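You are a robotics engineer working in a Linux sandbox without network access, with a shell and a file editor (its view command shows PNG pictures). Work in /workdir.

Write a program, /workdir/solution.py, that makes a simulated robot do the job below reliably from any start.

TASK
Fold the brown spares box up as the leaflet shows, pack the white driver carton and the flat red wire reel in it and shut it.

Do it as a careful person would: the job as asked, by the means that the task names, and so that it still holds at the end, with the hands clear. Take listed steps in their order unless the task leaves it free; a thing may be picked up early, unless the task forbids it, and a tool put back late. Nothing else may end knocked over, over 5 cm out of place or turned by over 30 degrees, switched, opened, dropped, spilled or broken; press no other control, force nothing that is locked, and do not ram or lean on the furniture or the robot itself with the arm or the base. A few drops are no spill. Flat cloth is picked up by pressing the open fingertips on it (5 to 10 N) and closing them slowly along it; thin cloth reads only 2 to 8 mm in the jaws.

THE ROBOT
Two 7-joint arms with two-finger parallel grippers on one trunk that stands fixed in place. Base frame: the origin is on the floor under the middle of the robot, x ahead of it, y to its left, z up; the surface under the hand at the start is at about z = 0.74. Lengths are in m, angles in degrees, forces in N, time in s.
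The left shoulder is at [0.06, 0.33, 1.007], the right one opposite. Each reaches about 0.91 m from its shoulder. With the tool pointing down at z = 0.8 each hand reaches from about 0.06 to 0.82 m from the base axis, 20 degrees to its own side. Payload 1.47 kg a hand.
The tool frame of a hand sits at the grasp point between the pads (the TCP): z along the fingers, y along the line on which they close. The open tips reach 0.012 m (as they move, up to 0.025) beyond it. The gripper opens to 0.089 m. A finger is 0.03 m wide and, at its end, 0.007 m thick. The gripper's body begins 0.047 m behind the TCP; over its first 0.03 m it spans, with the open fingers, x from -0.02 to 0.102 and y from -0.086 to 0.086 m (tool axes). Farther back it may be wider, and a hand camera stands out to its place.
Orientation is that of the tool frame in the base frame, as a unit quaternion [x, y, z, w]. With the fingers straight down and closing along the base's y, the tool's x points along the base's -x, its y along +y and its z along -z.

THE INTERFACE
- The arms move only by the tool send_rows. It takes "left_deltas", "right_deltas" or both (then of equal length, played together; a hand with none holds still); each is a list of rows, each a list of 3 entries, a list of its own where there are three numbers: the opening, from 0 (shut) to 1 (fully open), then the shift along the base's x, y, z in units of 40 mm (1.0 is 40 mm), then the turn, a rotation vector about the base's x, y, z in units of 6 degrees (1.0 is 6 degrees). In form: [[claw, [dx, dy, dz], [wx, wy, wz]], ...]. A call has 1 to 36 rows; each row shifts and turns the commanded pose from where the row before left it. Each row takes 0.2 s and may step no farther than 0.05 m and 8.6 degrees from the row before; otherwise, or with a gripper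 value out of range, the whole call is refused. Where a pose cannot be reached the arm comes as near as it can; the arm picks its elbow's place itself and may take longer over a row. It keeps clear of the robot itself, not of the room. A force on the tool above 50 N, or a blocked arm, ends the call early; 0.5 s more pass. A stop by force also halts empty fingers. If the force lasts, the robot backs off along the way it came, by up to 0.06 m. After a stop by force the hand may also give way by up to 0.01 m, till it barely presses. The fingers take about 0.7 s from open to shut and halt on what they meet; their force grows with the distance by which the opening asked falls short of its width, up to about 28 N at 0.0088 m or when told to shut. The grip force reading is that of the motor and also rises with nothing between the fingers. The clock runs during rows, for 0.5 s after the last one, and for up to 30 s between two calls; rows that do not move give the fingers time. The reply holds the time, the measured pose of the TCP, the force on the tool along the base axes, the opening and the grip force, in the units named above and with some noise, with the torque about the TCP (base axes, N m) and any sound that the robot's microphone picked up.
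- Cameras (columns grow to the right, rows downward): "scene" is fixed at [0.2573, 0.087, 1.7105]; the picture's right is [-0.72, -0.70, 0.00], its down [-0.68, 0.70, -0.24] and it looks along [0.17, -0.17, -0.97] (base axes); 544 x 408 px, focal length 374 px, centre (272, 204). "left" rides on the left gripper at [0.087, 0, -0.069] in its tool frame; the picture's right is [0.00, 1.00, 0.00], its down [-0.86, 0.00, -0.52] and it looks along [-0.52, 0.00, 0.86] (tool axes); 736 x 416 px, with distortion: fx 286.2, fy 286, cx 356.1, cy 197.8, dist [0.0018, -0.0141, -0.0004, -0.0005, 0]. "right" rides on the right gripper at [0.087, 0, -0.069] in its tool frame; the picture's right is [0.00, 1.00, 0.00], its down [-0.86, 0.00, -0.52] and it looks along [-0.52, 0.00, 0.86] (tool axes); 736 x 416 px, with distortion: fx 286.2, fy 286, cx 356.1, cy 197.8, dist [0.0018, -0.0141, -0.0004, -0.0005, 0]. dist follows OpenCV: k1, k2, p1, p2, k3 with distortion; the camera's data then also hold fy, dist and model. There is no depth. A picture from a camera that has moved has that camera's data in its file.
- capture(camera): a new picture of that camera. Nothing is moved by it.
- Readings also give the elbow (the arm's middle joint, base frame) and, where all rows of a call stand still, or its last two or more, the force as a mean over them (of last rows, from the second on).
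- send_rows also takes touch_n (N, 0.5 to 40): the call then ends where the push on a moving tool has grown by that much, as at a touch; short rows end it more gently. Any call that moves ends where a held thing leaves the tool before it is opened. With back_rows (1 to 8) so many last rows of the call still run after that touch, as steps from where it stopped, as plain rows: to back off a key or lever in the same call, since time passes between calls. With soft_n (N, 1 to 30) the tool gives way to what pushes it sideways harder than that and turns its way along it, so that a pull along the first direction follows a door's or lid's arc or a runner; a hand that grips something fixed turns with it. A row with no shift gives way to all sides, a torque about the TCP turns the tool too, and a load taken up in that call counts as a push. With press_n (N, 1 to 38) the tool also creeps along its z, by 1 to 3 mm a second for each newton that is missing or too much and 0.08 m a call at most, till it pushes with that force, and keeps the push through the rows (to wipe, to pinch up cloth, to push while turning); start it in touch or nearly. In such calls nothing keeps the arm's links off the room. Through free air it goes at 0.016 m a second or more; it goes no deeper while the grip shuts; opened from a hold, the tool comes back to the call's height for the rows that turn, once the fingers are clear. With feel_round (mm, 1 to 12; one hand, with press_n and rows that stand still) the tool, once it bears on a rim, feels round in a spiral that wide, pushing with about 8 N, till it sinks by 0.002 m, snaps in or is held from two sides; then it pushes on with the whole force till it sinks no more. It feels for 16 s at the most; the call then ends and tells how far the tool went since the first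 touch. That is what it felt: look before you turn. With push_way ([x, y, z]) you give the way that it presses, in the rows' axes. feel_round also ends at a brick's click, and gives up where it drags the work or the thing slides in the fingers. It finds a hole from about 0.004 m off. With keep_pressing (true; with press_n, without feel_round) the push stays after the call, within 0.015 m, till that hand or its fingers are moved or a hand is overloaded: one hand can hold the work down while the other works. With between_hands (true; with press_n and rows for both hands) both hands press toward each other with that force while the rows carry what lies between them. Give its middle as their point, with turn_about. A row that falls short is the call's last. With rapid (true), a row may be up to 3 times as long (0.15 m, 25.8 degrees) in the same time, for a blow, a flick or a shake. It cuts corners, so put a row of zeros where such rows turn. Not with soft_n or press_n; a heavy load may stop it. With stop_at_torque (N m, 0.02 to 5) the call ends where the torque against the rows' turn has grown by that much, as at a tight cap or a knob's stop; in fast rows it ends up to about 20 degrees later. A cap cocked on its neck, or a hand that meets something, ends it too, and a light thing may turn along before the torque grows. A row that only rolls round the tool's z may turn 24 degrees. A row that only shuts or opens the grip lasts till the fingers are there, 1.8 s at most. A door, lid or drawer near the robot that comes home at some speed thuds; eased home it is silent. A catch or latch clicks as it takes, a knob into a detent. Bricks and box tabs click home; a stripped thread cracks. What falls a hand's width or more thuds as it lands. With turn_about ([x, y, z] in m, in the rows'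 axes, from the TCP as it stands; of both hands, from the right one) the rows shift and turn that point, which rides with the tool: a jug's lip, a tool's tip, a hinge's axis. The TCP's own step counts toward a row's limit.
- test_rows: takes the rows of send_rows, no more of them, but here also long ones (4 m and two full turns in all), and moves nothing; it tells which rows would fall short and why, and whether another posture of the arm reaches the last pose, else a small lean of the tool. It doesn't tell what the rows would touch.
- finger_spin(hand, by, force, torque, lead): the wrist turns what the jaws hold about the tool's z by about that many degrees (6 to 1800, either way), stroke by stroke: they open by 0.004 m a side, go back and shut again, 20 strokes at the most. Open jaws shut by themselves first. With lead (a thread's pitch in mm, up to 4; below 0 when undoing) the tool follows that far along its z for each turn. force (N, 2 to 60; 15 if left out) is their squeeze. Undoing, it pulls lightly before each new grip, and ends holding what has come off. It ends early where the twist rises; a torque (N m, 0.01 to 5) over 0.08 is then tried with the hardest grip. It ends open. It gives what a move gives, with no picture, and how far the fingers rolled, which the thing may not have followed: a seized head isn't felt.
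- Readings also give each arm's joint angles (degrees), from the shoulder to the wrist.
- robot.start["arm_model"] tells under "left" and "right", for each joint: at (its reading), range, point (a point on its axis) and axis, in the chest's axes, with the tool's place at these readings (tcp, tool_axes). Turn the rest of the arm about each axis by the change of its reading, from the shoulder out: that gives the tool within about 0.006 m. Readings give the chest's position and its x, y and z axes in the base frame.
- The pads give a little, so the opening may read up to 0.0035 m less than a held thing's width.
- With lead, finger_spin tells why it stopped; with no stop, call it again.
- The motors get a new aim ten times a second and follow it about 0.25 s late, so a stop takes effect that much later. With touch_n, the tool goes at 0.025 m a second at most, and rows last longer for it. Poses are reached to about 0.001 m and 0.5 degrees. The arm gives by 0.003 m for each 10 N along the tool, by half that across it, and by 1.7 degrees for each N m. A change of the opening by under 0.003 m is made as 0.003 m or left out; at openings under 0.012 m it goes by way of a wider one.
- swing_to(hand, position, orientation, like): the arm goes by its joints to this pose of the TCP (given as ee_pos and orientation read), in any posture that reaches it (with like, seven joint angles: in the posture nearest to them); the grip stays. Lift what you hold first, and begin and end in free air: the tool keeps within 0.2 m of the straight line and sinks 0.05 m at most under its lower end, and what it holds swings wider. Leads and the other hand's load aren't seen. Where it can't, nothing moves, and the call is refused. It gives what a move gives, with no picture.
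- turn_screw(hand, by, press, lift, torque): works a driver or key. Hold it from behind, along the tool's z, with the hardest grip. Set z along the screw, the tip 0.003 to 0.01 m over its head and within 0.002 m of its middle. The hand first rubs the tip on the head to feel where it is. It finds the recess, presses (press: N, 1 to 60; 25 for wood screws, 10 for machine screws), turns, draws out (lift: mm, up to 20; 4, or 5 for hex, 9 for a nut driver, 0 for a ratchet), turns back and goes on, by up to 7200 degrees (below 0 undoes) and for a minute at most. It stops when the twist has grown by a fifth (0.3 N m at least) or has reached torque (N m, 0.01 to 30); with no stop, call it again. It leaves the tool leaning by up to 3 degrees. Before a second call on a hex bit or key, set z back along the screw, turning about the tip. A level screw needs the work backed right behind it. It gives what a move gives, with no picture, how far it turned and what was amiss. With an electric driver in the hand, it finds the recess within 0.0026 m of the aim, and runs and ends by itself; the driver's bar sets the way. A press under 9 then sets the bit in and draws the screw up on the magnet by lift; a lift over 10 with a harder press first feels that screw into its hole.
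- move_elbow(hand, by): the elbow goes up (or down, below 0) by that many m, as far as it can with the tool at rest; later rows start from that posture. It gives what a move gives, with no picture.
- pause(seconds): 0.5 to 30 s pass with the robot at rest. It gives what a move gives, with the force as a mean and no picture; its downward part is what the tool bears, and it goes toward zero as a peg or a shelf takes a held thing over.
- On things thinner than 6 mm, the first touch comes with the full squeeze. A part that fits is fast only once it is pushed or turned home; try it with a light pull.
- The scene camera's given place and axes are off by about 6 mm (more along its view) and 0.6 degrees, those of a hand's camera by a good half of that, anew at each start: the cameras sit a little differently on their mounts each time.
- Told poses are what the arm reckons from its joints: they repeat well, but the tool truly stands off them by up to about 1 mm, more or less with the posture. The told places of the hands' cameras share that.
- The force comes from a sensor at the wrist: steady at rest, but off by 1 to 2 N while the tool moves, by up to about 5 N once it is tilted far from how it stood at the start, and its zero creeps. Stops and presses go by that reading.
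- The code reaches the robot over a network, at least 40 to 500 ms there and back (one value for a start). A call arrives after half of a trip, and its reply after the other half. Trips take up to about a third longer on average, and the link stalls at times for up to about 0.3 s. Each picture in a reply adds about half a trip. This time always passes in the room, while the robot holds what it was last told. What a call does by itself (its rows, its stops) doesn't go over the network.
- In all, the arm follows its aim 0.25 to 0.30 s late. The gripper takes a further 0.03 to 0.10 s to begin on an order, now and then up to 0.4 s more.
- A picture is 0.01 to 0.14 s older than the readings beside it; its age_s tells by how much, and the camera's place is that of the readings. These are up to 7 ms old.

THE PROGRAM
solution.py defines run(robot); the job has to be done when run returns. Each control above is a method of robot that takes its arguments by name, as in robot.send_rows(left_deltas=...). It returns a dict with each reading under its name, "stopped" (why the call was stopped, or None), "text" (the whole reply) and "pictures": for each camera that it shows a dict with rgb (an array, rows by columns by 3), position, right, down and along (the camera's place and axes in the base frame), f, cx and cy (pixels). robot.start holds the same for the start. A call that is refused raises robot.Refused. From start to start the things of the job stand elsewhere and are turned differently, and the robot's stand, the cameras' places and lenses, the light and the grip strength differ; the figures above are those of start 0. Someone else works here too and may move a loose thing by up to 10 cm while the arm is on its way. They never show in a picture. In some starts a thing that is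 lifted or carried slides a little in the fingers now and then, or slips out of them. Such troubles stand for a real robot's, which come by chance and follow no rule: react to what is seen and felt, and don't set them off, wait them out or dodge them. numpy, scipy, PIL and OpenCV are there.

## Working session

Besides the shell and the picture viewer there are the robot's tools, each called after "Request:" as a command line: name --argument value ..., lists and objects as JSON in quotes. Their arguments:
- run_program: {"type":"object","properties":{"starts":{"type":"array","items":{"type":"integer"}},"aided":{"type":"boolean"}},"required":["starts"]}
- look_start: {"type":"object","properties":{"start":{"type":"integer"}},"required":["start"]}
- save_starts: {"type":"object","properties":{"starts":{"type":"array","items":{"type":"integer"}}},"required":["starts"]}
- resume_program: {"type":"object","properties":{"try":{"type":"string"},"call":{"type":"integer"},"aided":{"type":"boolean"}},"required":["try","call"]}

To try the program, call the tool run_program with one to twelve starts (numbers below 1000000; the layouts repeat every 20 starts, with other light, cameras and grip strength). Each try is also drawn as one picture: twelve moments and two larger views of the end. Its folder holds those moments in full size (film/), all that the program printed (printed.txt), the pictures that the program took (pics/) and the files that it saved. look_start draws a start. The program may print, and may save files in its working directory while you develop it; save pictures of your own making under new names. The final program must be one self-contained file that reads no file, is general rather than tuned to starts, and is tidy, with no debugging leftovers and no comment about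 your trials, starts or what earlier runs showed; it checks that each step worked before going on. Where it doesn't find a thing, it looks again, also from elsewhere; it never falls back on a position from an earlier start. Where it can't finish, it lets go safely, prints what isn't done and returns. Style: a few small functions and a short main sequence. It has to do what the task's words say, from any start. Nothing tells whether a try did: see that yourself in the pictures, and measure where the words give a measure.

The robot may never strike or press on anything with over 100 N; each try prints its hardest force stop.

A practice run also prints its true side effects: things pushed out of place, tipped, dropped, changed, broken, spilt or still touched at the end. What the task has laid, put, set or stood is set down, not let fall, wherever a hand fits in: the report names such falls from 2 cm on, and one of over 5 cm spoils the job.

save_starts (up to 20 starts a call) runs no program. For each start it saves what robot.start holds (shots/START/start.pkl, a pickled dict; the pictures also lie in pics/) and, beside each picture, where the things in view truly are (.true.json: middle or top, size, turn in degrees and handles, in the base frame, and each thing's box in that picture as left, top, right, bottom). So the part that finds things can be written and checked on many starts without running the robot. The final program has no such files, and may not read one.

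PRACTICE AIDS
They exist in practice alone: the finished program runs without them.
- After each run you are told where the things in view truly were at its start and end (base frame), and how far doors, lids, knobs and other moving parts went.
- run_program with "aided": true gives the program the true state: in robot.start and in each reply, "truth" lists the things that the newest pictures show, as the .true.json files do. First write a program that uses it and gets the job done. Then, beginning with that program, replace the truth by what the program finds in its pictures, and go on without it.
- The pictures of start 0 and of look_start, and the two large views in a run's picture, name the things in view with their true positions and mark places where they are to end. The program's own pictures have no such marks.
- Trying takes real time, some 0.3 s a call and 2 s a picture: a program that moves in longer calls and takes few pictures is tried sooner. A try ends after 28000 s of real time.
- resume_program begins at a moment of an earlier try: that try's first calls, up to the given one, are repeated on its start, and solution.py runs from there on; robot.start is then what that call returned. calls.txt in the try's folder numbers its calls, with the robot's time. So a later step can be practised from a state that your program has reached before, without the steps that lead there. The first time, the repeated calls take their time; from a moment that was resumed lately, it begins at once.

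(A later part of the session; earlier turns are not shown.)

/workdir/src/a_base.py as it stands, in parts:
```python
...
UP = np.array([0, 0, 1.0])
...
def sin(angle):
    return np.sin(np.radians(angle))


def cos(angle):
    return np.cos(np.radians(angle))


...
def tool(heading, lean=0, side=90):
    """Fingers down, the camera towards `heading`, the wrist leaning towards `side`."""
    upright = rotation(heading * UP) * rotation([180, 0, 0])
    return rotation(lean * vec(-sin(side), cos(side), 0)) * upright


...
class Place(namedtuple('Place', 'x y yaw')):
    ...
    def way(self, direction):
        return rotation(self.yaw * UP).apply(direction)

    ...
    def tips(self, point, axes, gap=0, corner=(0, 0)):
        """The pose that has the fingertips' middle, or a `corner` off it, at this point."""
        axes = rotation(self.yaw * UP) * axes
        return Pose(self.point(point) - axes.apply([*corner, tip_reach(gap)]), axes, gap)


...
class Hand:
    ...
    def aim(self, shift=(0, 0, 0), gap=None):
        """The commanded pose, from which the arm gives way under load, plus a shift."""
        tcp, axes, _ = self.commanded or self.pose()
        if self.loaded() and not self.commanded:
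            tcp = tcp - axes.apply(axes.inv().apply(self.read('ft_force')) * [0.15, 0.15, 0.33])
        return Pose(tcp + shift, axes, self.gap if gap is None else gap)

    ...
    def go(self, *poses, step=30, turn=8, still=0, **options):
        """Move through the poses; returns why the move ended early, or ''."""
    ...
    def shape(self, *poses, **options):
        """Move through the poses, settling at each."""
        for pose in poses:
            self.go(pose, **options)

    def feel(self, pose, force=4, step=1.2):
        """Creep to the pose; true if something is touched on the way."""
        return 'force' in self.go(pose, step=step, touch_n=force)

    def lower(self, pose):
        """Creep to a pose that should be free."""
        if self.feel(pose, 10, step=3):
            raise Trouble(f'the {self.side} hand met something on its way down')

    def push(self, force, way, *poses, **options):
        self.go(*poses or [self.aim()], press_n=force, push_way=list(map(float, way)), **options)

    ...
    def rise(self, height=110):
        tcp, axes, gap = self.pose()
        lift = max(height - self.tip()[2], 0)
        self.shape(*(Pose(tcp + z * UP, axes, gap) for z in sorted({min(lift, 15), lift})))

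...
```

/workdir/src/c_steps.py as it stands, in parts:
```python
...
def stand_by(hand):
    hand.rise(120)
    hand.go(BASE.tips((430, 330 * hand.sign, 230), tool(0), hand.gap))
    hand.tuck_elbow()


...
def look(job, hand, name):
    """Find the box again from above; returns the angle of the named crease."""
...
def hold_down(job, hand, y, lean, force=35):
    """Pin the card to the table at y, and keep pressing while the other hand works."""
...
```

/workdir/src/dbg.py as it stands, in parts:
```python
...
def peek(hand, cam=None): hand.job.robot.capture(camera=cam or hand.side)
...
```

```bash
cd /workdir && for r in 059_start11 059_start0 059_start3; do echo == $r; ./lg $r . 2000 | awk '/#STEP 7/{f=1} /#STEP 8/{f=0} f' | cut -c1-220; done; cat lg
```

```text
== 059_start11
#STEP 7 raise_front_wall 241
242 rise<fold_panel l [-119.2 44.8 109.9] F[-0.1 0.2 0.2] g0.0
243 fold_panel<raise_front_wall l [ 0. 102.5 169.2] F[ 0.3 -0.2 -0.2] g0.0
244 rise<look l [ -0.1 101.4 170.9] F[-0.4 0.4 -0.2] g0.0
245 shot<look l [ -0.1 101.4 170.8] F[-0.5 0.4 -0.2] g0.0
246 shot<look TRUE fs=85 ns=83 box(401,22,0.0)
* fit_box (402.4,22.0,-0.2) 813 ns=83 fs=84
* fit_angle wall top -4.5
* fit_box (402.4,22.4,-0.3) 851 ns=83 wt=-6 fs=84
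247 fold_panel<raise_front_wall l [ -0.2 212.9 119.4] F[0.2 0.2 0.4] g0.0
248 pry<fold_panel l [ 0.4 211. 25.3] F[-0. 0.2 0.4] g0.0
249 feel<lower l [ -0.6 211.9 7.4] F[-0.3 0.5 0. ] g0.0
250 feel<pry l [ -0.2 211.6 0.2] F[-0.3 0.4 -0.1] g0.0 STOP touch
251 pry<fold_panel l [ -0.3 209. 0.1] F[ 0.1 0.5 -0.1] g0.0 STOP touch
252 pry<fold_panel l [ -0.1 206.7 -0.2] F[-2.4 0.4 4.4] g0.0
253 push<pry l [ 0.1 205.5 0.4] F[ 0.7 12.2 1.6] g0.0
254 push<pry l [ 0.1 190.3 45.6] F[0.4 8.3 3.4] g0.0
255 pry<fold_panel l [ 0.2 210.8 36.3] F[-0.1 0.3 0. ] g0.0
* pry True
256 bend<fold_panel l [ -0.1 213.1 16. ] F[-0.2 0.2 0.3] g0.0
257 bend<fold_panel l [ -0.6 212. 4.9] F[-0.1 0.1 0. ] g0.0
258 bend<fold_panel l [ 0.8 121.8 41.9] F[-0. 3.3 1.1] g0.0
259 bend<fold_panel l [ 0.6 176.8 111.5] F[-0.1 0.3 0.3] g0.0
260 rise<fold_panel l [ 0.6 176.9 111.2] F[-0.1 0.1 0.2] g0.0
261 fold_panel<raise_front_wall l [ 0.2 101.1 169.6] F[-0.5 0.5 0.3] g0.0
262 rise<look l [ 0.6 101.4 169.7] F[-0.6 0.4 0.3] g0.0
263 shot<look l [ 0.6 101.3 169.7] F[-0.7 0.5 0.3] g0.0
264 shot<look TRUE iw=49.4 fs=85 ns=83 wt=12.8 box(403,19,0.0)
* fit_box (403.7,17.5,-0.3) 733 ns=83 fs=84
* fit_angle wall top 57.0
* fit_box (403.8,19.0,-0.3) 776 ns=83 wt=59 fs=84
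265 straddle<raise_front_wall l [ 0.4 150.4 76.1] F[-0.2 0.1 0.2] g69.9
266 feel<lower l [ 0.3 149.9 31.3] F[-0.1 0.2 0.3] g69.9
267 pinch<raise_front_wall l [ -0.5 136.4 25.2] F[-0.6 5.8 3.2] g2.9
268 raise_front_wall<attempt l [-0.6 97.5 80.4] F[-8.9 11.5 19.7] g3.1
269 raise_front_wall<attempt l [ -0.3 119.1 81.9] F[-0.1 0.4 0.3] g80.3
270 rise<raise_front_wall l [ -0.7 118.8 97.3] F[ 0.3 0.5 -0.2] g80.3
271 rise<raise_front_wall l [ -0.4 119.3 124.4] F[-0.3 0.6 0.6] g80.3
== 059_start0
#STEP 7 raise_front_wall 241
242 rise<fold_panel l [-120. 44.7 110. ] F[-0.7 0.1 -0.7] g0.0
243 fold_panel<raise_front_wall l [ 0. 101.9 170.2] F[-0.8 0.1 -0.4] g0.0
244 rise<look l [ 0. 100.7 170.2] F[-0.5 -0.1 -0.3] g0.0
245 shot<look l [ 0. 100.8 170.2] F[-0.7 -0. -0.6] g0.0
246 shot<look TRUE fs=85 ns=83 box(443,18,0.0)
* fit_box (444.0,19.4,-0.4) 786 ns=83 fs=85
* fit_angle wall top -4.5
* fit_box (443.9,19.8,-0.4) 823 wt=-6 ns=83 fs=85
247 fold_panel<raise_front_wall l [ -0.5 213.3 120. ] F[-0.7 -0.1 -0.6] g0.0
248 pry<fold_panel l [ 0.4 211.3 26. ] F[-0.3 0.1 -0.1] g0.0
249 feel<lower l [ -0.1 212.3 6.7] F[-0.7 -0. -0.3] g0.0
250 feel<pry l [ -0.5 211.5 -0.3] F[-0.8 0.1 -0.4] g0.0 STOP touch
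251 pry<fold_panel l [ 0.7 210.2 0.1] F[-0.8 0.1 -0.4] g0.0 STOP touch
252 pry<fold_panel l [ -0.3 208.8 -0.2] F[-0.9 -0. -0.3] g0.0
253 push<pry l [ 0.4 205.6 -0.4] F[-0.2 12.8 1.7] g0.0
254 push<pry l [ 0.5 188. 45.4] F[-2.4 7.5 2.7] g0.0
255 pry<fold_panel l [ -0.5 211. 35.6] F[-0.7 -0.1 -0.3] g0.0
* pry True
256 bend<fold_panel l [ 0.1 212.3 16.2] F[-0.6 -0. -0.4] g0.0
257 bend<fold_panel l [ -0.4 212.4 5. ] F[-0.9 -0.1 -0.3] g0.0
258 bend<fold_panel l [ 0.8 121.3 41.4] F[-0.1 2.6 0.5] g0.0
259 bend<fold_panel l [ -0.1 176.4 111.1] F[-0.9 -0. -0.4] g0.0
260 rise<fold_panel l [ -0.1 176.4 110.9] F[-0.8 -0. -0.3] g0.0
261 fold_panel<raise_front_wall l [ 1.2 101. 170.3] F[-0.7 0.1 -0.2] g0.0
262 rise<look l [ 1.1 101.3 170.2] F[-0.8 0.2 -0.4] g0.0
263 shot<look l [ 1.1 101.3 170.2] F[-0.7 0.1 -0.2] g0.0
264 shot<look TRUE iw=4.1 fs=85 ns=83 wt=55.6 box(444,17,-1.0)
* fit_box (444.7,16.3,-0.5) 691 ns=83 fs=84
* fit_angle wall top 57.0
* fit_box (445.1,18.6,-0.4) 771 wt=60 ns=83 fs=85
265 straddle<raise_front_wall l [ -0.4 150. 75.8] F[-0.6 -0. -0.4] g70.4
266 feel<lower l [ -1.1 150. 30.8] F[-0.8 0.1 -0.3] g70.4
267 pinch<raise_front_wall l [ 0.3 133.1 25.2] F[-2.5 -1.4 1.8] g2.7
268 raise_front_wall<attempt l [ 0.2 96.1 76.3] F[-5.4 6.6 6.4] g2.7
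269 raise_front_wall<attempt l [ 0.4 119. 81.9] F[-0.7 -0.1 -0.2] g79.9
270 rise<raise_front_wall l [ 0.7 119.6 96.5] F[-0.6 -0. -0.5] g79.9
271 rise<raise_front_wall l [ 0. 118.4 126.1] F[-1.3 -0.4 -0.3] g79.9
== 059_start3
#STEP 7 raise_front_wall 320
321 rise<fold_panel l [-119.8 44.9 110.4] F[ 0. -0.8 -0.5] g0.0
322 fold_panel<raise_front_wall l [ 0.1 101.5 170.2] F[-0.1 -0.8 -0.5] g0.0
323 rise<look l [ -0.3 101.3 170. ] F[-0.2 -0.8 -0.4] g0.0
324 shot<look l [ -0.3 101.3 170. ] F[-0.2 -0.8 -0.4] g0.0
325 shot<look TRUE fs=86 ns=83 box(396,18,-1.0)
* fit_box (394.6,18.9,-0.7) 825 ns=83 fs=85
* fit_angle wall top -4.5
* fit_box (394.6,19.2,-0.8) 858 fs=85 wt=-5 ns=83
326 fold_panel<raise_front_wall l [ 0.3 212. 119.7] F[-0.2 -0.7 -0.3] g0.0
327 pry<fold_panel l [ 0.5 211.8 25.5] F[ 0.2 -0.6 -0.4] g0.0
328 feel<lower l [ -1. 211.7 6.7] F[-0.2 -0.8 -0.4] g0.0
329 feel<pry l [ -0.5 211.7 -0.2] F[-0.2 -0.8 -0.4] g0.0 STOP touch
330 pry<fold_panel l [ 0.2 209.3 -0.2] F[-0.3 -0.9 -0.4] g0.0 STOP touch
331 pry<fold_panel l [ -0.1 207.3 -0.1] F[-0.3 -0.9 -0.4] g0.0
332 push<pry l [ 0.4 205.7 -0.1] F[ 0.9 11.3 1. ] g0.0
333 push<pry l [ 0.5 186.5 46.3] F[-0.6 6. 2.7] g0.0
334 pry<fold_panel l [ -0.4 211.4 34.9] F[-0.4 -0.8 -0.7] g0.0
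* pry True
335 bend<fold_panel l [ 0.2 213. 16.5] F[-0.3 -0.8 -0.2] g0.0
336 bend<fold_panel l [ -0.5 212.5 4.6] F[-0.1 -0.8 -0.3] g0.0
337 bend<fold_panel l [ 0.5 121.4 41.2] F[0.5 2.3 0.1] g0.0
338 bend<fold_panel l [ 0.5 176.2 111.1] F[-0.2 -0.8 -0.6] g0.0
339 rise<fold_panel l [ 0.3 176.3 110.8] F[-0.2 -0.9 -0.6] g0.0
340 fold_panel<raise_front_wall l [ 0.4 102.5 169.8] F[-0.1 -0.9 -0.8] g0.0
341 rise<look l [ 0.3 102.4 169.7] F[-0.3 -0.8 -0.8] g0.0
342 shot<look l [ 0.3 102.4 169.7] F[-0.3 -1. -0.7] g0.0
343 shot<look TRUE iw=3.9 fs=86 ns=83 wt=55.8 box(396,18,-1.0)
* fit_box (395.3,16.0,-0.7) 730 ns=83 fs=85
* fit_angle wall top 57.0
* fit_box (395.4,18.4,-0.6) 811 fs=85 wt=60 ns=83
344 straddle<raise_front_wall l [ 1.2 149.3 75.7] F[-0.2 -1. -0.4] g70.0
345 feel<lower l [ -0.9 150.5 30.2] F[-0.1 -0.9 -0.5] g70.0
346 pinch<raise_front_wall l [ 0.4 133.6 25. ] F[ 0.4 -0.4 -0.3] g2.9
347 raise_front_wall<attempt l [ 0.5 96.7 75.2] F[0.7 4.6 3.4] g2.9
348 raise_front_wall<attempt l [ 0.3 119.6 81.8] F[-0.1 -1. -0.7] g80.3
349 rise<raise_front_wall l [ 0.4 119.9 96.6] F[ 0.5 -0.7 -1. ] g80.3
350 rise<raise_front_wall l [ -0.2 120.3 124.9] F[-0.1 -0.8 -0.9] g80.3
#!/bin/bash
# lg RUN|l [grep pattern] [tail n]
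cd /workdir; if [ "$1" = l ]; then ds=$(ls -d runs/* | sort -V | tail -1); else ds=$(ls -d runs/$1*); fi
for d in $ds; do echo "== $d"; grep -v '^ *$' $d/printed.txt | sed 's/^\(#STEP [0-9]* [a-z_]* [0-9]*\).*/\1/; s/^  *//' | grep -E -- "${2:-.}" | cut -c1-230 | tail -${3:-70}; done
```

```bash
cd /workdir && ls; ls runs | tail -20; ls start0 start0/pics; ls tmp | head -80
```

```text
__pycache__
bd
dev
ex
film
fitk.py
geo.py
kin.py
last
lg
lp
mk
mont
pics
rect.py
runs
shots
sm
solution.py
src
start0
tmp
047_start5
048_start5
049_start5
050_start5
051_start5
052_start5
053_start5
054_start5
055_start5
056_start5
057_start0
057_start16
057_start19
057_start7
058_start7
059_start0
059_start1
059_start11
059_start3
059_start4
start0:
pics

start0/pics:
000_left.json
000_left.png
000_right.json
000_right.png
000_scene.json
000_scene.png
V.py
a.png
b.png
col.py
g.py
h.py
it.py
lay.py
m.png
m0.png
m1.png
r20.png
r22.png
r25.png
src_049
src_058
t.py
t1.py
t2.py
t3.py
t4.py
t5.py
t6.py
t7.py
wall.py
```

```bash
cd /workdir && ./ex 059_start11 7 <<'E'
L.rise()
L.go(job.hinge('wall top').tips((-30, 0, 170), tool(0)))
look(job, L, 'wall top')
hinge, length, heading, force, hand = job.hinge('wall top'), 59, 0, 12, L
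hand.go(hinge.tips((length + 22, 0, 120), tool(heading)))
corner, inward = (-15 * cos(heading), 0), hinge.way([-1, 0, 0])
def at(x, z):
    return hinge.tips((x, 0, z), tool(heading), 0, corner)
hand.go(at(length + 6, 110), at(length + 6, 25))
hand.lower(at(length + 6, 7))
hand.feel(at(length + 6, -6))
hand.go(hand.aim(14 * inward), step=1, touch_n=5)
hand.go(hand.aim(2 * inward))
hand.push(force, inward, still=8)
peek(L)
hand.push(force, inward, *(hand.aim(hinge.way([cos(a) - 1, 0, sin(a)]) * length)
                           for a in np.linspace(0, 50, 17)[1:]))
peek(L)
hand.shape(at(length + 8, 0.6 * length), step=10)
peek(L)
def at(x, z):
    return hinge.tips((x, 0, z + 1.5), tool(heading), 0, (-15 * cos(heading), 0))
def behind(a):
    if a < 90:
        return at((length - 2) * cos(a) + 1.5 * sin(a), max(2, length * sin(a) - 11 - 12 * cos(a)))
    return at((length - 11) * cos(a) + 1.5 * sin(a), (length - 11) * sin(a) - 1.5 * cos(a))
hand.go(at(length + 7, 15))
hand.go(at(length + 7, 3), step=4)
for a in (20, 35, 50, 65, 80, 95, 110, 125):
    hand.go(behind(a-7), behind(a), step=8); peek(L)
E
```

```text
059_start11 call 241
```

Request:
resume_program --try "059_start11" --call 241 --aided true

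```text
start 11: the program ran to its end; ended at 537 s after 35 calls; force stops 0; side effects: spares box is still touched; spares box inner is still touched; picture: runs/060_start11/film.png
truly, at the start (base frame, m): brown spares box middle [0.402, -0.114, 0.741], turned 155.0 degrees; white driver carton middle [0.301, 0.177, 0.748], turned -15.0 degrees; brown spares box inside top [0.401, -0.116, 0.743], turned 155.0 degrees; flat red wire reel middle [0.415, 0.142, 0.748], turned -90.0 degrees; brown spares box inner wall middle [0.473, 0.036, 0.741], turned to -0.0 degrees (shut 90.0, open 0.0); brown spares box back wall middle [0.357, -0.208, 0.741], turned to -0.0 degrees (shut 90.0, open 0.0); brown spares box left back ear middle [0.466, -0.258, 0.741], turned to 0.0 degrees (shut 90.0, open 0.0); brown spares box left side middle [0.51, -0.165, 0.741], turned to -0.0 degrees (shut 90.0, open 0.0); blue workshop t-shirt middle [0.578, 0.358, 0.784], its own corners (two of the hem, then the upper outer ends) [[0.672, 0.366, 0.744], [0.568, 0.339, 0.742], [0.658, 0.487, 0.752], [0.647, 0.298, 0.741]], the middle of its top edge [0.467, 0.39, 0.744], 12% lying open; brown spares box right front ear middle [0.338, 0.03, 0.741], turned to -0.0 degrees (shut 90.0, open 0.0); brown spares box wall top middle [0.46, 0.008, 0.741], turned to -0.0 degrees (shut 90.0, open 0.0); box leaflet middle [0.669, -0.181, 0.873], turned -96.0 degrees; brown spares box front wall middle [0.446, -0.02, 0.741], turned to -0.0 degrees (shut 90.0, open 0.0); brown spares box lid middle [0.315, -0.298, 0.741], turned to 0.0 degrees (shut 90.0, open 0.0); brown spares box left lid wing middle [0.411, -0.347, 0.741], turned to 0.0 degrees (shut 90.0, open 0.0); brown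 spares box left front ear middle [0.553, -0.072, 0.741], turned to -0.0 degrees (shut 90.0, open 0.0)
truly, at the end (base frame, m): brown spares box middle [0.402, 0.019, 0.741], turned 180.0 degrees; white driver carton middle [0.326, 0.325, 0.748], turned 0.0 degrees; brown spares box inside top [0.402, 0.017, 0.743], turned 180.0 degrees; flat red wire reel middle [0.327, 0.441, 0.748], turned -73.0 degrees; brown spares box inner wall middle [0.403, 0.136, 0.772], turned to 106.4 degrees (shut 90.0, open 0.0); brown spares box wall top middle [0.403, 0.153, 0.752], turned to 21.2 degrees (shut 90.0, open 0.0); brown spares box front wall middle [0.403, 0.123, 0.746], turned to 8.9 degrees (shut 90.0, open 0.0); brown spares box back wall middle [0.402, -0.086, 0.741], turned to 0.2 degrees (shut 90.0, open 0.0); brown spares box left back ear middle [0.467, -0.058, 0.771], turned to 84.8 degrees (shut 90.0, open 0.0); brown spares box right back ear middle [0.336, -0.056, 0.772], turned to 85.3 degrees (shut 90.0, open 0.0); brown spares box right front ear middle [0.337, 0.095, 0.772], turned to 84.5 degrees (shut 90.0, open 0.0); brown spares box left front ear middle [0.468, 0.094, 0.772], turned to 86.2 degrees (shut 90.0, open 0.0); brown spares box left side middle [0.496, 0.018, 0.769], turned to 84.8 degrees (shut 90.0, open 0.0); brown spares box right side middle [0.308, 0.019, 0.769], turned to 83.3 degrees (shut 90.0, open 0.0); brown spares box lid middle [0.401, -0.185, 0.742], turned to -0.2 degrees (shut 90.0, open 0.0); brown spares box right lid wing middle [0.293, -0.187, 0.742], turned to 0.0 degrees (shut 90.0, open 0.0)
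truly, parts that move: brown spares box inner wall turns from 90 (shut) to 0 (open) degrees: -0 at the start, -0.9 to 106.4 on the way, 106.4 at the end; brown spares box back wall turns from 90 (shut) to 0 (open) degrees: -0 at the start, -0.3 to 0.2 on the way, 0.2 at the end; brown spares box left back ear turns from 90 (shut) to 0 (open) degrees: 0 at the start, -13.8 to 159.2 on the way, 84.8 at the end; brown spares box left side turns from 90 (shut) to 0 (open) degrees: -0 at the start, -0 to 141.4 on the way, 84.8 at the end; brown spares box right front ear turns from 90 (shut) to 0 (open) degrees: -0 at the start, -8.9 to 159.9 on the way, 84.5 at the end; brown spares box wall top turns from 90 (shut) to 0 (open) degrees: -0 at the start, -0 to 23.1 on the way, 21.2 at the end; brown spares box front wall turns from 90 (shut) to 0 (open) degrees: -0 at the start, -0.2 to 8.9 on the way, 8.9 at the end; brown spares box lid turns from 90 (shut) to 0 (open) degrees: 0 at the start, -0.2 to 0.2 on the way, -0.2 at the end
```

```bash
cd /workdir && ./lp l . 60; grep -n "def truth\|now" src/dbg.py | head -3; python3 - <<'E'
import glob,json
f=sorted(glob.glob('/workdir/runs/060_start11/pics/*'))[-3:];print(f)
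E
```

```text
== runs/060_start11
#STEP 0 exp 241
243 exp l [ 0.8 101.5 169.3] F[ 0.4 -0.1 -0.1] g0.0
246 shot TRUE fs=85 ns=83 box(401,22,0.0)
* fit_box (402.4,21.9,-0.3) 810 ns=83 fs=84
* fit_angle wall top -4.5
* fit_box (402.4,22.3,-0.3) 851 ns=83 fs=84 wt=-6
247 exp l [ -0.1 212.6 120.1] F[-0. 0.4 0.3] g0.0
248 exp l [ -0.2 210.8 25.4] F[-0.1 0.2 0.2] g0.0
249 feel l [ 0.5 211.8 7.5] F[-0.3 0.3 0.3] g0.0
250 feel l [ 0.1 211.5 0.2] F[-0.1 0.2 0.2] g0.0 STOP touch
251 exp l [ 0.3 206.6 0.3] F[0.5 1.7 0.2] g0.0 STOP touch
252 exp l [ 0.1 206.5 -0.1] F[-1.7 4.9 2.5] g0.0
253 push l [ 0.1 206.3 0. ] F[-0.7 11.9 2.3] g0.0 | fs=85 ns=83 box(401,22,0.0)
255 push l [ 0.2 191. 45.6] F[-1.3 8.3 3.5] g0.0 | fw=6 iw=14.9 fs=85 ns=83 wt=23.1 box(401,22,0.0)
257 exp l [ 0.5 211.3 35.9] F[0.4 0. 0.4] g0.0 | fs=85 ns=83 wt=5.5 box(401,22,0.0)
259 exp l [ -0. 212.6 17.2] F[0.2 0.4 0.3] g0.0
260 exp l [ -0.2 213.4 3.5] F[-0.4 0.3 0.6] g0.0
261 exp l [ -0.5 205.8 3.6] F[ 0.3 12.5 1.6] g0.0 | fs=85 ns=83 wt=5.4 box(401,22,0.0)
263 exp l [ 0.2 202. 15.4] F[ 1.1 19. 3.8] g0.0 | iw=4.5 fs=85 ns=83 wt=11.9 box(402,20,0.0)
265 exp l [ 0.5 193.4 31.2] F[-0.7 21.5 10.6] g0.0 | iw=13.9 fs=85 ns=83 wt=21.3 box(402,19,0.0)
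267 exp l [ 1. 176.4 46.5] F[-5.2 14.2 17.5] g0.0 | iw=44.0 fs=85 ns=83 wt=16.9 box(402,19,0.0)
269 exp l [ 0.2 158.6 46.7] F[-0.5 2.9 0.8] g0.0 | fw=3 iw=61.0 fs=85 ns=83 wt=17.7 box(402,19,0.0)
271 exp l [ -0.3 143.5 50.7] F[0.3 3.6 1.4] g0.0 | fw=7 iw=71.1 fs=85 ns=83 wt=21.2 box(402,19,0.0)
273 exp l [ -0.3 131.4 48.2] F[0.1 3.4 0.8] g0.0 | fw=8 iw=88.2 fs=85 ns=83 wt=21.2 box(402,19,0.0)
275 exp l [ 0.1 120.3 42.1] F[-0.3 3.5 1.1] g0.0 | fw=9 iw=106.4 fs=85 ns=83 wt=21.2 box(402,19,0.0)
The box is folded, packed and shut.
21:                    out += ' TRUE ' + ' '.join(f"{_ini(_AB.get(k, k))}={v['now']:.{int(k in ('wall top', 'inner wall'))}f}" for k, v in sorted(s.truth.items()) if 'now' in v and abs(v['now']) > 1.4 and not ('ear' in k and 84 < v['now'] < 92))
['/workdir/runs/060_start11/pics/319_left.png', '/workdir/runs/060_start11/pics/321_left.json', '/workdir/runs/060_start11/pics/321_left.png']
```

```bash
cd /workdir && for r in 059_start3 059_start4; do echo == $r; ./lg $r . 2000 | awk '/#STEP 3/{f=0} /#STEP 2/{f=1}  f' | grep -E 'pry|hold_down|TRUE|Trying|bend' | cut -c1-170; done
```

```text
== 059_start3
110 rise<hold_down l [439.8 179.9 309.9] F[-0.5 -0.7 -0.2] g0.0
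111 hold_down<fold_near_side l [408.1 -68.4 69.1] F[-0.5 -0.4 -0.2] g0.0
113 feel<hold_down l [408.5 -68.3 4.6] F[-0.2 -0.6 0.7] g0.0 STOP touch
114 hold_down<fold_near_side l [409.5 -69.1 3.8] F[-4.3 3.2 14.8] g0.0
115 push<hold_down l [410.7 -70.7 3. ] F[-8.5 7.3 33. ] g0.0
120 shot<look TRUE box(412,-134,1.0)
122 pry<fold_panel r [-167.4 20.1 25.6] F[-0.6 -0.2 0. ] g0.0
124 feel<pry r [-167.7 20.1 0.1] F[-0.7 0.1 -0.2] g0.0 STOP touch
125 pry<fold_panel r [-165.1 20.2 0. ] F[-0.6 0.1 -0.2] g0.0 STOP touch
126 pry<fold_panel r [-163.1 19.5 0.6] F[-0.5 -0.2 0.1] g0.0
127 push<pry r [-157.3 19.5 0.1] F[-0.4 -0.2 -0.5] g0.0 STOP the force on the tool passed its limit at 50
Trying again: the right arm ran into something.
143 shot<survey TRUE box(417,-135,1.0) carton(321,325,0.0) e reel(322,441,94.0)
145 shot<survey TRUE box(417,-135,1.0) carton(321,325,0.0) e reel(322,441,94.0)
149 rise<hold_down l [ 31.2 313.3 309.8] F[-0.4 -0.5 -0.5] g0.0
150 hold_down<fold_near_side l [ 0. 61.8 69.2] F[-0.6 0. -0.4] g0.0
152 feel<hold_down l [ 0.8 61.5 5. ] F[-0.2 -0.5 0.3] g0.0 STOP touch
153 hold_down<fold_near_side l [ 1.4 61.9 3.2] F[-2.6 3.5 12.5] g0.4
154 push<hold_down l [ 2.7 60.7 1.8] F[-8.9 10.1 35.4] g2.0
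159 shot<look TRUE box(419,-139,1.0)
161 pry<fold_panel r [-167.7 19.6 25. ] F[-0.4 0.2 0.1] g0.0
163 feel<pry r [-167.6 21. 0.1] F[ 0.1 -0.7 1.6] g0.0 STOP touch
164 pry<fold_panel r [-164.3 20.9 0.2] F[-1. 0.2 0.1] g0.0 STOP touch
165 pry<fold_panel r [-161.5 20.8 0. ] F[-1.9 -0.3 1.1] g0.0
166 push<pry r [-158.2 18.8 -0.1] F[-13.1 -2.3 6.7] g0.0
167 push<pry r [-156.9 17.6 0.1] F[-0.4 0.1 -0.2] g0.0 STOP the force on the tool passed its limit at 50
Trying again: the right arm ran into something.
183 shot<survey TRUE box(425,-140,2.0) carton(321,325,0.0) e reel(322,441,94.0)
185 shot<survey TRUE box(425,-140,2.0) carton(321,325,0.0) e reel(322,441,94.0)
189 rise<hold_down l [ 26.2 317.5 310.1] F[-0.2 -0.7 -0.4] g0.0
190 hold_down<fold_near_side l [-0.1 62.6 69.2] F[-0.6 -0.4 -0.7] g0.0
192 feel<hold_down l [ 0.6 60.8 4.5] F[-0.8 0.1 1. ] g0.0 STOP touch
193 hold_down<fold_near_side l [ 0.6 60.6 3.7] F[-3.7 3.1 14.1] g0.0
194 push<hold_down l [ 1.9 59.5 3. ] F[-9.5 9. 34.6] g0.0
199 shot<look TRUE box(427,-142,2.0)
201 pry<fold_panel r [-167.7 19.5 24.5] F[-0.4 0.2 0. ] g0.0
203 feel<pry r [-167.6 20.7 0.1] F[-0.6 0. 0.2] g0.0 STOP touch
204 pry<fold_panel r [-166.6 20.9 0. ] F[-0.5 0. 0.1] g0.0 STOP touch
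205 pry<fold_panel r [-164.7 20.5 -0.1] F[-0.3 -0.7 0.8] g0.0
206 push<pry r [-159.6 19.6 -0.1] F[-14.3 0.6 8.6] g0.0
207 push<pry r [-136.9 19. 41.4] F[-8. -1.4 3.1] g0.0
208 pry<fold_panel r [-167.2 21. 34.6] F[-0.4 0.1 0. ] g0.0
* pry True
209 bend<fold_panel r [-168. 20.8 16.5] F[-0.3 0. 0. ] g0.0
210 bend<fold_panel r [-169.5 19.8 3.8] F[-0.5 -0.1 -0.1] g0.0
211 bend<fold_panel r [-73.9 20.2 32.9] F[-2.4 1.2 2.6] g0.0
212 push<bend r [-70.8 19.8 29.2] F[-3.9 -0.4 6.2] g0.0
213 bend<fold_panel
214 bend<fold_panel r [-137.1 20.4 111.8] F[-0.8 -0.2 -0.2] g0.0
219 shot<look TRUE ns=83 box(434,-144,2.0) MOVED leaflet [ 8. -1. 0.]
== 059_start4
111 rise<hold_down l [439.9 179.9 309.9] F[-0.1 -0.1 0.3] g0.0
112 hold_down<fold_near_side l [ 448.6 -103.5 70. ] F[-0.2 -0.2 0.4] g0.0
114 feel<hold_down l [ 448.9 -103.2 5.7] F[-0.6 0.3 1.6] g0.0 STOP touch
115 hold_down<fold_near_side l [ 449.6 -103.9 4.7] F[-2.8 2.9 13.4] g0.0
116 push<hold_down l [ 451.2 -105.4 3.9] F[-8.8 9.3 34.5] g0.0
121 shot<look TRUE box(461,-169,8.0)
123 pry<fold_panel r [-167.9 18.9 25.4] F[ 0.5 -0.2 0.6] g0.0
125 feel<pry r [-167.6 20. 0.3] F[ 0.4 -0.1 0.1] g0.0 STOP touch
126 pry<fold_panel r [-167.1 20.5 0.3] F[ 0.3 -0.3 0.4] g0.0 STOP touch
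127 pry<fold_panel r [-165.4 20.3 0.1] F[ 0.4 -0.4 0.2] g0.0
128 push<pry r [-157.5 19.7 0.2] F[ 0.7 -0.5 0.3] g0.0 STOP the force on the tool passed its limit at 50
Trying again: the right arm ran into something.
144 shot<survey TRUE box(465,-170,8.0) carton(357,326,0.0) e reel(375,441,115.0)
146 shot<survey TRUE box(465,-170,8.0) carton(357,326,0.0) e reel(375,441,115.0)
150 rise<hold_down l [ 25.8 349.1 310.4] F[-0.2 0.1 0.3] g0.0
151 hold_down<fold_near_side l [ 0.3 61.8 69.8] F[-0.5 -0.4 0.7] g0.0
153 feel<hold_down l [-0.1 62. 6.3] F[ 0.1 -0.3 1.3] g0.0 STOP touch
154 hold_down<fold_near_side l [ 1.1 61.9 4.2] F[-2.5 4.1 13.1] g0.3
155 push<hold_down l [ 3. 59.5 2.9] F[-7.2 10.1 34.7] g1.6
160 shot<look TRUE box(469,-175,8.0)
162 pry<fold_panel r [-167.3 19.9 25.1] F[0.5 0. 0.5] g0.0
164 feel<pry r [-168.5 20.2 0.3] F[ 0.4 -0.2 0.3] g0.0 STOP touch
165 pry<fold_panel r [-166.4 19.9 0.5] F[ 0.5 -0.4 0.2] g0.0 STOP touch
166 pry<fold_panel r [-164.6 20.4 0. ] F[ 1. -1.1 2.4] g0.0
167 push<pry r [-158.4 20. 0.1] F[0.6 0. 0.1] g0.0 STOP the force on the tool passed its limit at 50
Trying again: the right arm ran into something.
183 shot<survey TRUE box(470,-176,8.0) carton(357,326,0.0) e reel(375,441,115.0)
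185 shot<survey TRUE box(470,-176,8.0) carton(357,326,0.0) e reel(375,441,115.0)
189 rise<hold_down l [ 21.3 355.4 309.8] F[-0.2 0. 0.5] g0.0
190 hold_down<fold_near_side l [ 0.3 61.6 70.8] F[-0.3 -0.5 0.6] g0.0
192 feel<hold_down l [ 0.5 61.4 6.3] F[-0.1 -0.3 1.5] g0.0 STOP touch
193 hold_down<fold_near_side l [ 1.2 61.4 4.3] F[-2.4 4.1 12.8] g0.3
194 push<hold_down l [ 3.2 59.2 2.9] F[-7. 10. 34.6] g1.9
199 shot<look TRUE box(474,-181,8.0)
201 pry<fold_panel r [-166.9 20.1 25.2] F[ 0.4 -0.1 0.4] g0.0
203 feel<pry r [-168. 19.7 0.1] F[ 0.4 -0.2 0.2] g0.0 STOP touch
204 pry<fold_panel r [-168. 20. 0.1] F[ 0.4 -0.2 0.6] g0.0 STOP touch
205 pry<fold_panel r [-166. 19.9 0.1] F[0.6 0. 0.4] g0.0
206 push<pry r [-156.6 18.1 0.5] F[-13.9 -1.5 9. ] g0.0
207 push<pry r [-135.5 17.3 41.4] F[-9.7 -4.7 6.6] g0.0
208 pry<fold_panel r [-165.6 22.2 35.7] F[ 0.2 -0.2 0.5] g0.0
* pry True
209 bend<fold_panel r [-168.5 19.6 16.7] F[ 0.6 -0.2 0.3] g0.0
210 bend<fold_panel r [-168.5 20.1 3.6] F[ 0.5 -0.1 0.7] g0.0
211 bend<fold_panel r [-74.4 20.4 33.9] F[-0.7 0.4 3.1] g0.0
212 push<bend r [-70.1 20.1 29.3] F[-2.8 -0.7 6. ] g0.0
213 bend<fold_panel
214 bend<fold_panel r [-137.1 20.2 111.2] F[ 0.3 -0. 0.3] g0.0
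219 shot<look TRUE ns=82 box(481,-183,9.0)
```

```bash
cd /workdir && for r in 059_start0 059_start1 059_start3 059_start4 057_start16 057_start19; do echo == $r; ./lg $r . 2000 | awk '/#STEP 4/{f=1} f' | grep -E 'push<pry|\* pry|#STEP (4|7|9|11)' | cut -c1-100 | awk '/push/{sub(/push<pry /,""); sub(/ g0.*/,""); printf "%s | ", $0; next} {print}'; done
```

```text
== 059_start0
#STEP 4 fold_far_side 159
179 r [161.4 18. 4.4] F[13.5 0.8 -0.8] | 180 r [135.6 17.7 48.2] F[ 7.4 -1.6 5.6] | * pry True
#STEP 7 raise_front_wall 241
253 l [ 0.4 205.6 -0.4] F[-0.2 12.8 1.7] | 254 l [ 0.5 188. 45.4] F[-2.4 7.5 2.7] | * pry True
#STEP 9 lift_flap 296
326 r [ -0.8 -334.4 0.5] F[ -1.4 -13.7 3.4] | 327 r [ -0.6 -318.8 36.4] F[-1.7 -8.4 4.2] | * pry True
#STEP 11 fold_wings 351
386 r [-146.6 -211.5 0.3] F[-12.7 0.8 5.2] | 387 r [-129.8 -212.8 35.6] F[-8.8 -4. 3.3] | * pry True
410 r [ 148.7 -209.7 3.4] F[12.8 0.8 -1.2] | 411 r [ 128. -209.7 40.7] F[6.6 0. 3.2] | * pry True
== 059_start1
#STEP 4 fold_far_side 159
179 r [161. 18.6 4.2] F[13.8 -0.1 -0.1] | 180 r [135.8 18.5 47.7] F[ 7.3 -2.1 5.1] | * pry True
#STEP 7 raise_front_wall 241
253 l [ 0.1 204.2 0.3] F[-1.3 11.5 2.4] | 254 l [ 0.3 187.4 46. ] F[-1.5 7.6 3. ] | * pry True
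#STEP 9 lift_flap 295
325 r [ -0.3 -336.1 0.2] F[ 0.5 -12.4 0.6] | 326 r [ -0.3 -320.2 36.3] F[-1.5 -8. 3.6] | * pry True
#STEP 11 fold_wings 353
388 r [-147.6 -210.9 0.3] F[-12.9 1.1 5.5] | 389 r [-130.4 -212.6 35.3] F[-6.2 -2.2 1.4] | * pry True
412 r [ 147.2 -210.3 3.6] F[12.2 -0.6 -0.7] | 413 r [ 125.5 -209.9 40.1] F[ 5.6 -1.2 2.9] | * pry True
127 r [-155.8 19. 1.3] F[-12.7 -4.2 5.9] | 128 r [-135.4 19.3 43.4] F[-7.8 -3.4 3.4] | * pry True
#STEP 4 fold_far_side 159
179 r [162.2 18.7 6.4] F[13.4 1. 0. ] | 180 r [136.7 18.4 49.3] F[ 7.5 -2.4 5.1] | * pry True
#STEP 7 raise_front_wall 241
253 l [ 0.1 205.5 0.4] F[ 0.7 12.2 1.6] | 254 l [ 0.1 190.3 45.6] F[0.4 8.3 3.4] | * pry True
== 059_start3
#STEP 4 fold_far_side 238
258 r [161.2 18.5 4.2] F[13.2 0.1 -0.7] | 259 r [134.8 18.1 48.2] F[ 7.2 -2.4 6.7] | * pry True
#STEP 7 raise_front_wall 320
332 l [ 0.4 205.7 -0.1] F[ 0.9 11.3 1. ] | 333 l [ 0.5 186.5 46.3] F[-0.6 6. 2.7] | * pry True
#STEP 9 lift_flap 374
404 r [ 0.3 -337.4 -0.1] F[ -0.1 -11.6 3. ] | 405 r [ -0. -321.4 36.2] F[-0.9 -7.4 2.9] | * pry True
#STEP 11 fold_wings 434
469 r [-147.2 -211.2 0. ] F[-11.5 -1. 5.1] | 470 r [-101.9 -209.9 36.2] F[-0.5 -0.6 0.1] | * pry False
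484 r [-147.6 -210. -0.1] F[-11.5 0.9 4.2] | 485 r [-129.1 -211.1 35.6] F[-8.5 -2.7 3.7] | * pry True
508 r [ 148.9 -210.8 3.3] F[11.5 -0. -0.3] | 509 r [ 125.5 -210.4 39.1] F[ 4.7 -1.1 2.4] | * pry True
== 059_start4
#STEP 4 fold_far_side 238
258 r [162.8 16.6 3.6] F[14.7 0.7 0.3] | 259 r [138.1 16.8 47. ] F[ 7. -2.2 5. ] | * pry True
#STEP 7 raise_front_wall 320
332 l [ -0.5 207.7 0.3] F[-0.5 10.8 2.5] | 333 l [ -0.2 190.1 46.5] F[-1.1 7.7 3.8] | * pry True
#STEP 9 lift_flap 374
404 r [ -0.9 -336.3 0.3] F[ -0.3 -11.4 4.7] | 405 r [ -0.8 -320.2 36.3] F[-1.3 -9.1 6. ] | * pry True
#STEP 11 fold_wings 432
467 r [-145.4 -211. 0.4] F[-11.6 0.5 5.8] | 468 r [-127.5 -211.4 35.5] F[-7.7 -1.1 3.7] | * pry True
491 r [ 149.4 -210.8 3.7] F[12.9 0.5 -0.4] | 492 r [ 128.4 -210.7 39.8] F[ 6.3 -0.4 3.6] | * pry True
== 057_start16
#STEP 4 fold_front_wall 221
228 l [ 0. 204.5 -0.4] F[ 0.4 12.6 2.4] | 229 l [ 0.4 188.4 45.3] F[-0.7 7.6 2.6] | * pry True
294 r [ 0.2 -339.1 0.1] F[ 1. -11.5 0.8] | 295 r [ -0.6 -321.9 35. ] F[ 0.1 -0.9 -0.6] | * pry True
344 r [-147.3 -212.5 0.2] F[-12. -0.2 4.7] | 345 r [-126.6 -209.9 37.6] F[ 0.9 -0.3 0.2] | * pry True
362 r [ 148.7 -209.9 2.9] F[11.7 -0.9 -0.7] | 363 r [ 128.6 -209.8 39.6] F[ 7.1 -1.9 2.8] | * pry True
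#STEP 7 right_box 373
#STEP 9 shut_lid 427
== 057_start19
#STEP 4 fold_front_wall 219
226 l [ -0.3 207.7 -0.6] F[-0.8 12.7 2.8] | 227 l [ 0.3 190. 44.7] F[-1.6 7.7 3.4] | * pry True
316 r [ -0.3 -339.1 0.4] F[ -2.1 -11.6 4.6] | 317 r [ -0.1 -323.5 36.1] F[-2. -8.1 4. ] | * pry True
366 r [-146.6 -211.3 0.4] F[-11.1 -0.1 5. ] | 367 r [-108.5 -210.4 36.5] F[-0.3 -0.2 0. ] | * pry False
381 r [-147.4 -209.9 0.4] F[-13. 0.5 5.5] | 382 r [-124.1 -210.1 36.3] F[-4.9 -1.4 1.3] | * pry True
399 r [ 150. -209.9 4.2] F[12. 1.3 -0.7] | 400 r [ 124.2 -209.4 36.4] F[-0.5 0. -0.1] | * pry True
#STEP 7 right_box 410
#STEP 9 shut_lid 480
```

```bash
cd /workdir && ./ex 059_start3 2 <<'E'
stand_by(R)
hold_down(job, L, 62, 30)
hand, length, heading, force = R, 55, 180, 14
R.rise()
R.go(job.hinge('near side').tips((20, 0, 170), tool(heading)))
look(job, R, 'near side')
hinge = job.hinge('near side')
hand.go(hinge.tips((length + 22, 0, 120), tool(heading)))
corner, inward = (-15 * cos(heading), 0), hinge.way([-1, 0, 0])
def at(x, z):
    return hinge.tips((x, 0, z), tool(heading), 0, corner)
hand.go(at(length + 6, 110), at(length + 6, 25))
for lift in (0.5, 1, 1.5, 2, 1, 0.5):
    print('LIFT', lift)
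    hand.lower(at(length + 6, 7))
    hand.feel(at(length + 6, -6))
    hand.go(hand.aim(lift * UP), hand.aim(lift * UP + 14 * inward), step=1, touch_n=5)
    hand.go(hand.aim(2 * inward + 1 * UP))
    hand.push(force, inward, hand.aim(2 * UP), step=0.3)
    hand.push(force, inward, *(hand.aim(hinge.way([cos(a) - 1, 0, sin(a)]) * length) for a in np.linspace(0, 12, 5)[1:]))
    peek(R)
    hand.go(hand.aim(-10 * inward))
    hand.go(at(length + 10, 12))
E
```

```text
059_start3 call 106
```

Request:
resume_program --try "059_start3" --call 106 --aided true

```text
start 3: the program ran to its end; ended at 282 s after 70 calls; force stops 0; side effects: spares box is still touched; picture: runs/061_start3/film.png
truly, at the start (base frame, m): brown spares box middle [0.41, -0.131, 0.741], turned -179.0 degrees; white driver carton middle [0.314, 0.166, 0.748], turned 118.0 degrees; brown spares box inside top [0.41, -0.133, 0.743], turned -179.0 degrees; flat red wire reel middle [0.443, 0.146, 0.748], turned -95.0 degrees; blue workshop t-shirt middle [0.578, 0.358, 0.784], its own corners (two of the hem, then the upper outer ends) [[0.672, 0.366, 0.744], [0.568, 0.339, 0.742], [0.658, 0.487, 0.752], [0.647, 0.298, 0.741]], the middle of its top edge [0.467, 0.39, 0.744], 12% lying open; brown spares box left front ear middle [0.527, -0.026, 0.741], turned to -0.0 degrees (shut 90.0, open 0.0); brown spares box right side middle [0.291, -0.134, 0.741], turned to -0.0 degrees (shut 90.0, open 0.0); brown spares box inner wall middle [0.407, 0.034, 0.741], turned to -0.0 degrees (shut 90.0, open 0.0); brown spares box back wall middle [0.412, -0.236, 0.741], turned to -0.0 degrees (shut 90.0, open 0.0); brown spares box right back ear middle [0.293, -0.236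, 0.741], turned to 0.0 degrees (shut 90.0, open 0.0); brown spares box front wall middle [0.408, -0.027, 0.741], turned to -0.0 degrees (shut 90.0, open 0.0); brown spares box right front ear middle [0.289, -0.031, 0.741], turned to -0.0 degrees (shut 90.0, open 0.0); brown spares box wall top middle [0.407, 0.004, 0.741], turned to -0.0 degrees (shut 90.0, open 0.0); brown spares box left side middle [0.529, -0.129, 0.741], turned to -0.0 degrees (shut 90.0, open 0.0); brown spares box left back ear middle [0.531, -0.231, 0.741], turned to 0.0 degrees (shut 90.0, open 0.0); brown spares box lid middle [0.414, -0.335, 0.741], turned to 0.0 degrees (shut 90.0, open 0.0)
truly, at the end (base frame, m): brown spares box middle [0.424, -0.137, 0.741], turned -176.0 degrees; white driver carton middle [0.321, 0.325, 0.748], turned -180.0 degrees; brown spares box inside top [0.424, -0.139, 0.743], turned -176.0 degrees; flat red wire reel middle [0.322, 0.441, 0.748], turned -86.0 degrees; brown spares box front wall middle [0.417, -0.033, 0.742], turned to 0.1 degrees (shut 90.0, open 0.0); brown spares box wall top middle [0.415, -0.002, 0.742], turned to -0.0 degrees (shut 90.0, open 0.0); brown spares box right side middle [0.305, -0.145, 0.741], turned to 0.0 degrees (shut 90.0, open 0.0); brown spares box inner wall middle [0.413, 0.028, 0.742], turned to -0.0 degrees (shut 90.0, open 0.0); brown spares box right front ear middle [0.298, -0.042, 0.742], turned to 0.1 degrees (shut 90.0, open 0.0); brown spares box left front ear middle [0.536, -0.027, 0.742], turned to 0.0 degrees (shut 90.0, open 0.0); brown spares box left side middle [0.542, -0.13, 0.742], turned to 0.2 degrees (shut 90.0, open 0.0); brown spares box right back ear middle [0.311, -0.247, 0.742],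 turned to 0.0 degrees (shut 90.0, open 0.0); brown spares box back wall middle [0.43, -0.241, 0.741], turned to 0.0 degrees (shut 90.0, open 0.0); brown spares box left back ear middle [0.549, -0.232, 0.742], turned to -0.0 degrees (shut 90.0, open 0.0); brown spares box right lid wing middle [0.329, -0.35, 0.742], turned to 0.0 degrees (shut 90.0, open 0.0); brown spares box lid middle [0.436, -0.34, 0.742], turned to -0.0 degrees (shut 90.0, open 0.0)
truly, parts that move: brown spares box left front ear turns from 90 (shut) to 0 (open) degrees: -0 at the start, -0 to -0 on the way, 0 at the end; brown spares box right side turns from 90 (shut) to 0 (open) degrees: -0 at the start, -0 to 12.3 on the way, 0 at the end; brown spares box inner wall turns from 90 (shut) to 0 (open) degrees: -0 at the start, -0 to -0 on the way, -0 at the end; brown spares box back wall turns from 90 (shut) to 0 (open) degrees: -0 at the start, -0 to -0 on the way, 0 at the end; brown spares box right back ear turns from 90 (shut) to 0 (open) degrees: 0 at the start, 0 to 0 on the way, 0 at the end; brown spares box front wall turns from 90 (shut) to 0 (open) degrees: -0 at the start, -0 to 0.1 on the way, 0.1 at the end; brown spares box right front ear turns from 90 (shut) to 0 (open) degrees: -0 at the start, -0 to 0.1 on the way, 0.1 at the end; brown spares box wall top turns from 90 (shut) to 0 (open) degrees: -0 at the start, -0 to -0 on the way, -0 at the end
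```

```bash
cd /workdir && ./lp l . 90 | grep -v "^[0-9]* exp r \[-17"
```

```text
== runs/061_start3
#STEP 0 exp 106
109 tuck_elbow r [ 429.3 -330.2 229.8] F[-0.8 0. 0.1] g0.0 q[ 26 -22 -23 132 -9 68 8] E-379
111 hold_down l [408.2 -69.3 69.7] F[-0.3 -1. -0.2] g0.0
112 feel l [408.6 -68.4 15.5] F[-0.2 -0.5 -0.1] g0.0
113 feel l [408.5 -68.7 4.7] F[-0.2 -0.4 0.8] g0.0 STOP touch
114 hold_down l [409.1 -69.1 3.9] F[-4.4 3.4 15.4] g0.0
115 push l [411.3 -71.2 2.9] F[-8.6 7.4 35.7] g0.0
117 exp r [ 297.4 -113.2 169.8] F[-0.5 -0.4 0.1] g0.0
120 shot TRUE box(413,-134,1.0)
* fit_box (413.0,-134.1,0.8) 554
* fit_angle near side 1.5
* fit_box (413.3,-134.1,0.7) 563 ns=1
121 exp r [-167.9 19.9 119.9] F[-0.6 0.1 0.1] g0.0
122 exp r [-168.1 19.2 24.7] F[-0.7 -0.1 -0.2] g0.0
LIFT 0.5
123 feel r [-167. 20.5 6.6] F[-0.7 0.1 0.1] g0.0
124 feel r [-166.8 20.2 0.1] F[ 0.2 -0.3 1.4] g0.0 STOP touch
125 exp r [-161.4 20.5 0.9] F[-0.6 -0.1 0. ] g0.0 STOP touch
126 exp r [-161.2 20.4 0.8] F[-5.4 0.7 1.1] g0.0
127 push r [-157.3 17.5 0.9] F[-12.9 -1.2 1.4] g0.0
128 push r [-155.4 17.1 12.1] F[-11.8 -1.1 -0.9] g0.0 | ns=12 box(418,-136,2.0)
130 exp r [-159.2 20.5 15. ] F[-0.7 0.2 0. ] g0.0
LIFT 1
132 feel r [-167.4 19.4 7.1] F[-0.7 -0.2 0.1] g0.0
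133 feel r [-168.3 20.2 -0.1] F[-0.5 -0.1 0.1] g0.0 STOP touch
134 exp r [-156.8 19.9 1. ] F[-0.9 -0.2 0.2] g0.0 STOP touch
135 exp r [-156.6 19.7 1.3] F[-5.4 1.4 0. ] g0.0
136 push r [-155.3 18.1 1.7] F[-12.9 0.9 -0.2] g0.0
137 push r [-153.6 17.5 12.7] F[-10.9 0. -0.8] g0.0 | ns=12 box(420,-137,2.0)
139 exp r [-157.2 19.4 15.8] F[-0.4 0.1 0.1] g0.0
LIFT 1.5
141 feel r [-167.5 20.4 6.2] F[-0.8 0.1 0.2] g0.0
142 feel r [-168.3 20.2 0.1] F[-0.9 0.2 -0.3] g0.0 STOP touch
143 exp r [-155.2 19.8 1.8] F[-3.2 0.7 0.3] g0.0
144 exp r [-155.1 19.5 1.7] F[-7.2 0.4 0.5] g0.0
145 push r [-154.6 18.4 2.4] F[-13.8 1. -0.5] g0.0
146 push r [-147. 20.1 16.1] F[0.6 0.2 0.8] g0.0 | box(421,-137,3.0)
148 exp r [-156.5 19.9 15.6] F[-0.7 0. -0.1] g0.0
LIFT 2
150 feel r [-167. 20. 7.2] F[-0.7 -0.2 0.1] g0.0
151 feel r [-168.2 20.3 -0.1] F[-0.7 -0.1 0. ] g0.0 STOP touch
152 exp r [-154.4 19.9 2.5] F[-0.8 -0.2 0.3] g0.0
153 exp r [-154.3 19.7 2.3] F[-5.9 0.8 1.3] g0.0
154 push r [-153.8 18.6 3. ] F[-13.7 1.3 -0.3] g0.0
155 push r [-145.8 19.8 16.5] F[-1. -0.1 0.1] g0.0 | box(422,-137,3.0)
157 exp r [-155.2 19.9 16.9] F[-0.8 -0.5 -0.2] g0.0
LIFT 1
159 feel r [-167.7 19.5 6.7] F[-0.4 -0.3 0.2] g0.0
160 feel r [-168. 20.8 -0.1] F[-0.4 -0.1 0.1] g0.0 STOP touch
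161 exp r [-153.9 20.5 1.1] F[-1. 0. 0.] g0.0
162 exp r [-153.7 20.1 1. ] F[-4.9 1.6 0.3] g0.0
163 push r [-153.3 19.2 1.4] F[-12.9 2.5 0.1] g0.0
164 push r [-151.6 18.9 13.3] F[-12.1 1. -0.7] g0.0 | ns=12 box(423,-137,3.0)
166 exp r [-155.3 20.4 15.4] F[-0.4 -0.1 0. ] g0.0
LIFT 0.5
168 feel r [-167.7 20.6 6.7] F[-0.3 -0.1 0.1] g0.0
169 feel r [-167.9 19.8 -0.1] F[-0.6 -0.6 0. ] g0.0 STOP touch
170 exp r [-161. 20.1 0.5] F[-0.5 -0.1 0.1] g0.0 STOP touch
171 exp r [-159.2 19.6 1.6] F[-0.3 0. 0.1] g0.0
172 push r [-152.7 18.6 1.1] F[-13. 2.4 0.5] g0.0
173 push r [-151. 18.3 12. ] F[-13.8 2. -0.7] g0.0 | ns=12 box(424,-137,4.0)
175 exp r [-154.7 19.8 15. ] F[-0.6 0.1 -0.4] g0.0
The box is folded, packed and shut.
```

```bash
cd /workdir && cat > tmp/e1.txt <<'E'
L.rise()
L.go(job.hinge('wall top').tips((-30, 0, 170), tool(0)))
look(job, L, 'wall top')
hinge, length, heading, force, hand = job.hinge('wall top'), 59, 0, 12, L
hand.go(hinge.tips((length + 22, 0, 120), tool(heading)))
corner, inward = (-15 * cos(heading), 0), hinge.way([-1, 0, 0])
def at(x, z):
    return hinge.tips((x, 0, z), tool(heading), 0, corner)
hand.go(at(length + 6, 110), at(length + 6, 25))
for arc in ARCS:
    hand.lower(at(length + 6, 7))
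    hand.feel(at(length + 6, -6))
    dip = (1 + 1.5 * inward[0]) * UP
    hand.go(hand.aim(0.7 * UP), hand.aim(0.7 * UP + 14 * inward), step=1, touch_n=5)
    hand.go(hand.aim(2 * inward + dip / 3))
    hand.push(force, inward, hand.aim(dip * 2 / 3), step=0.3, still=3)
    hand.push(force, inward, *(hand.aim(hinge.way([cos(a) - 1, 0, sin(a)]) * length) for a in np.linspace(0, arc, 17)[1:]))
    peek(L)
    hand.shape(at(length + 8, 0.6 * length), step=10)
    peek(L)
    hand.go(at(length + 6, 25))
E
sed 's/ARCS/(65,65)/' tmp/e1.txt | ./ex 059_start11 7
```

```text
059_start11 call 241
```

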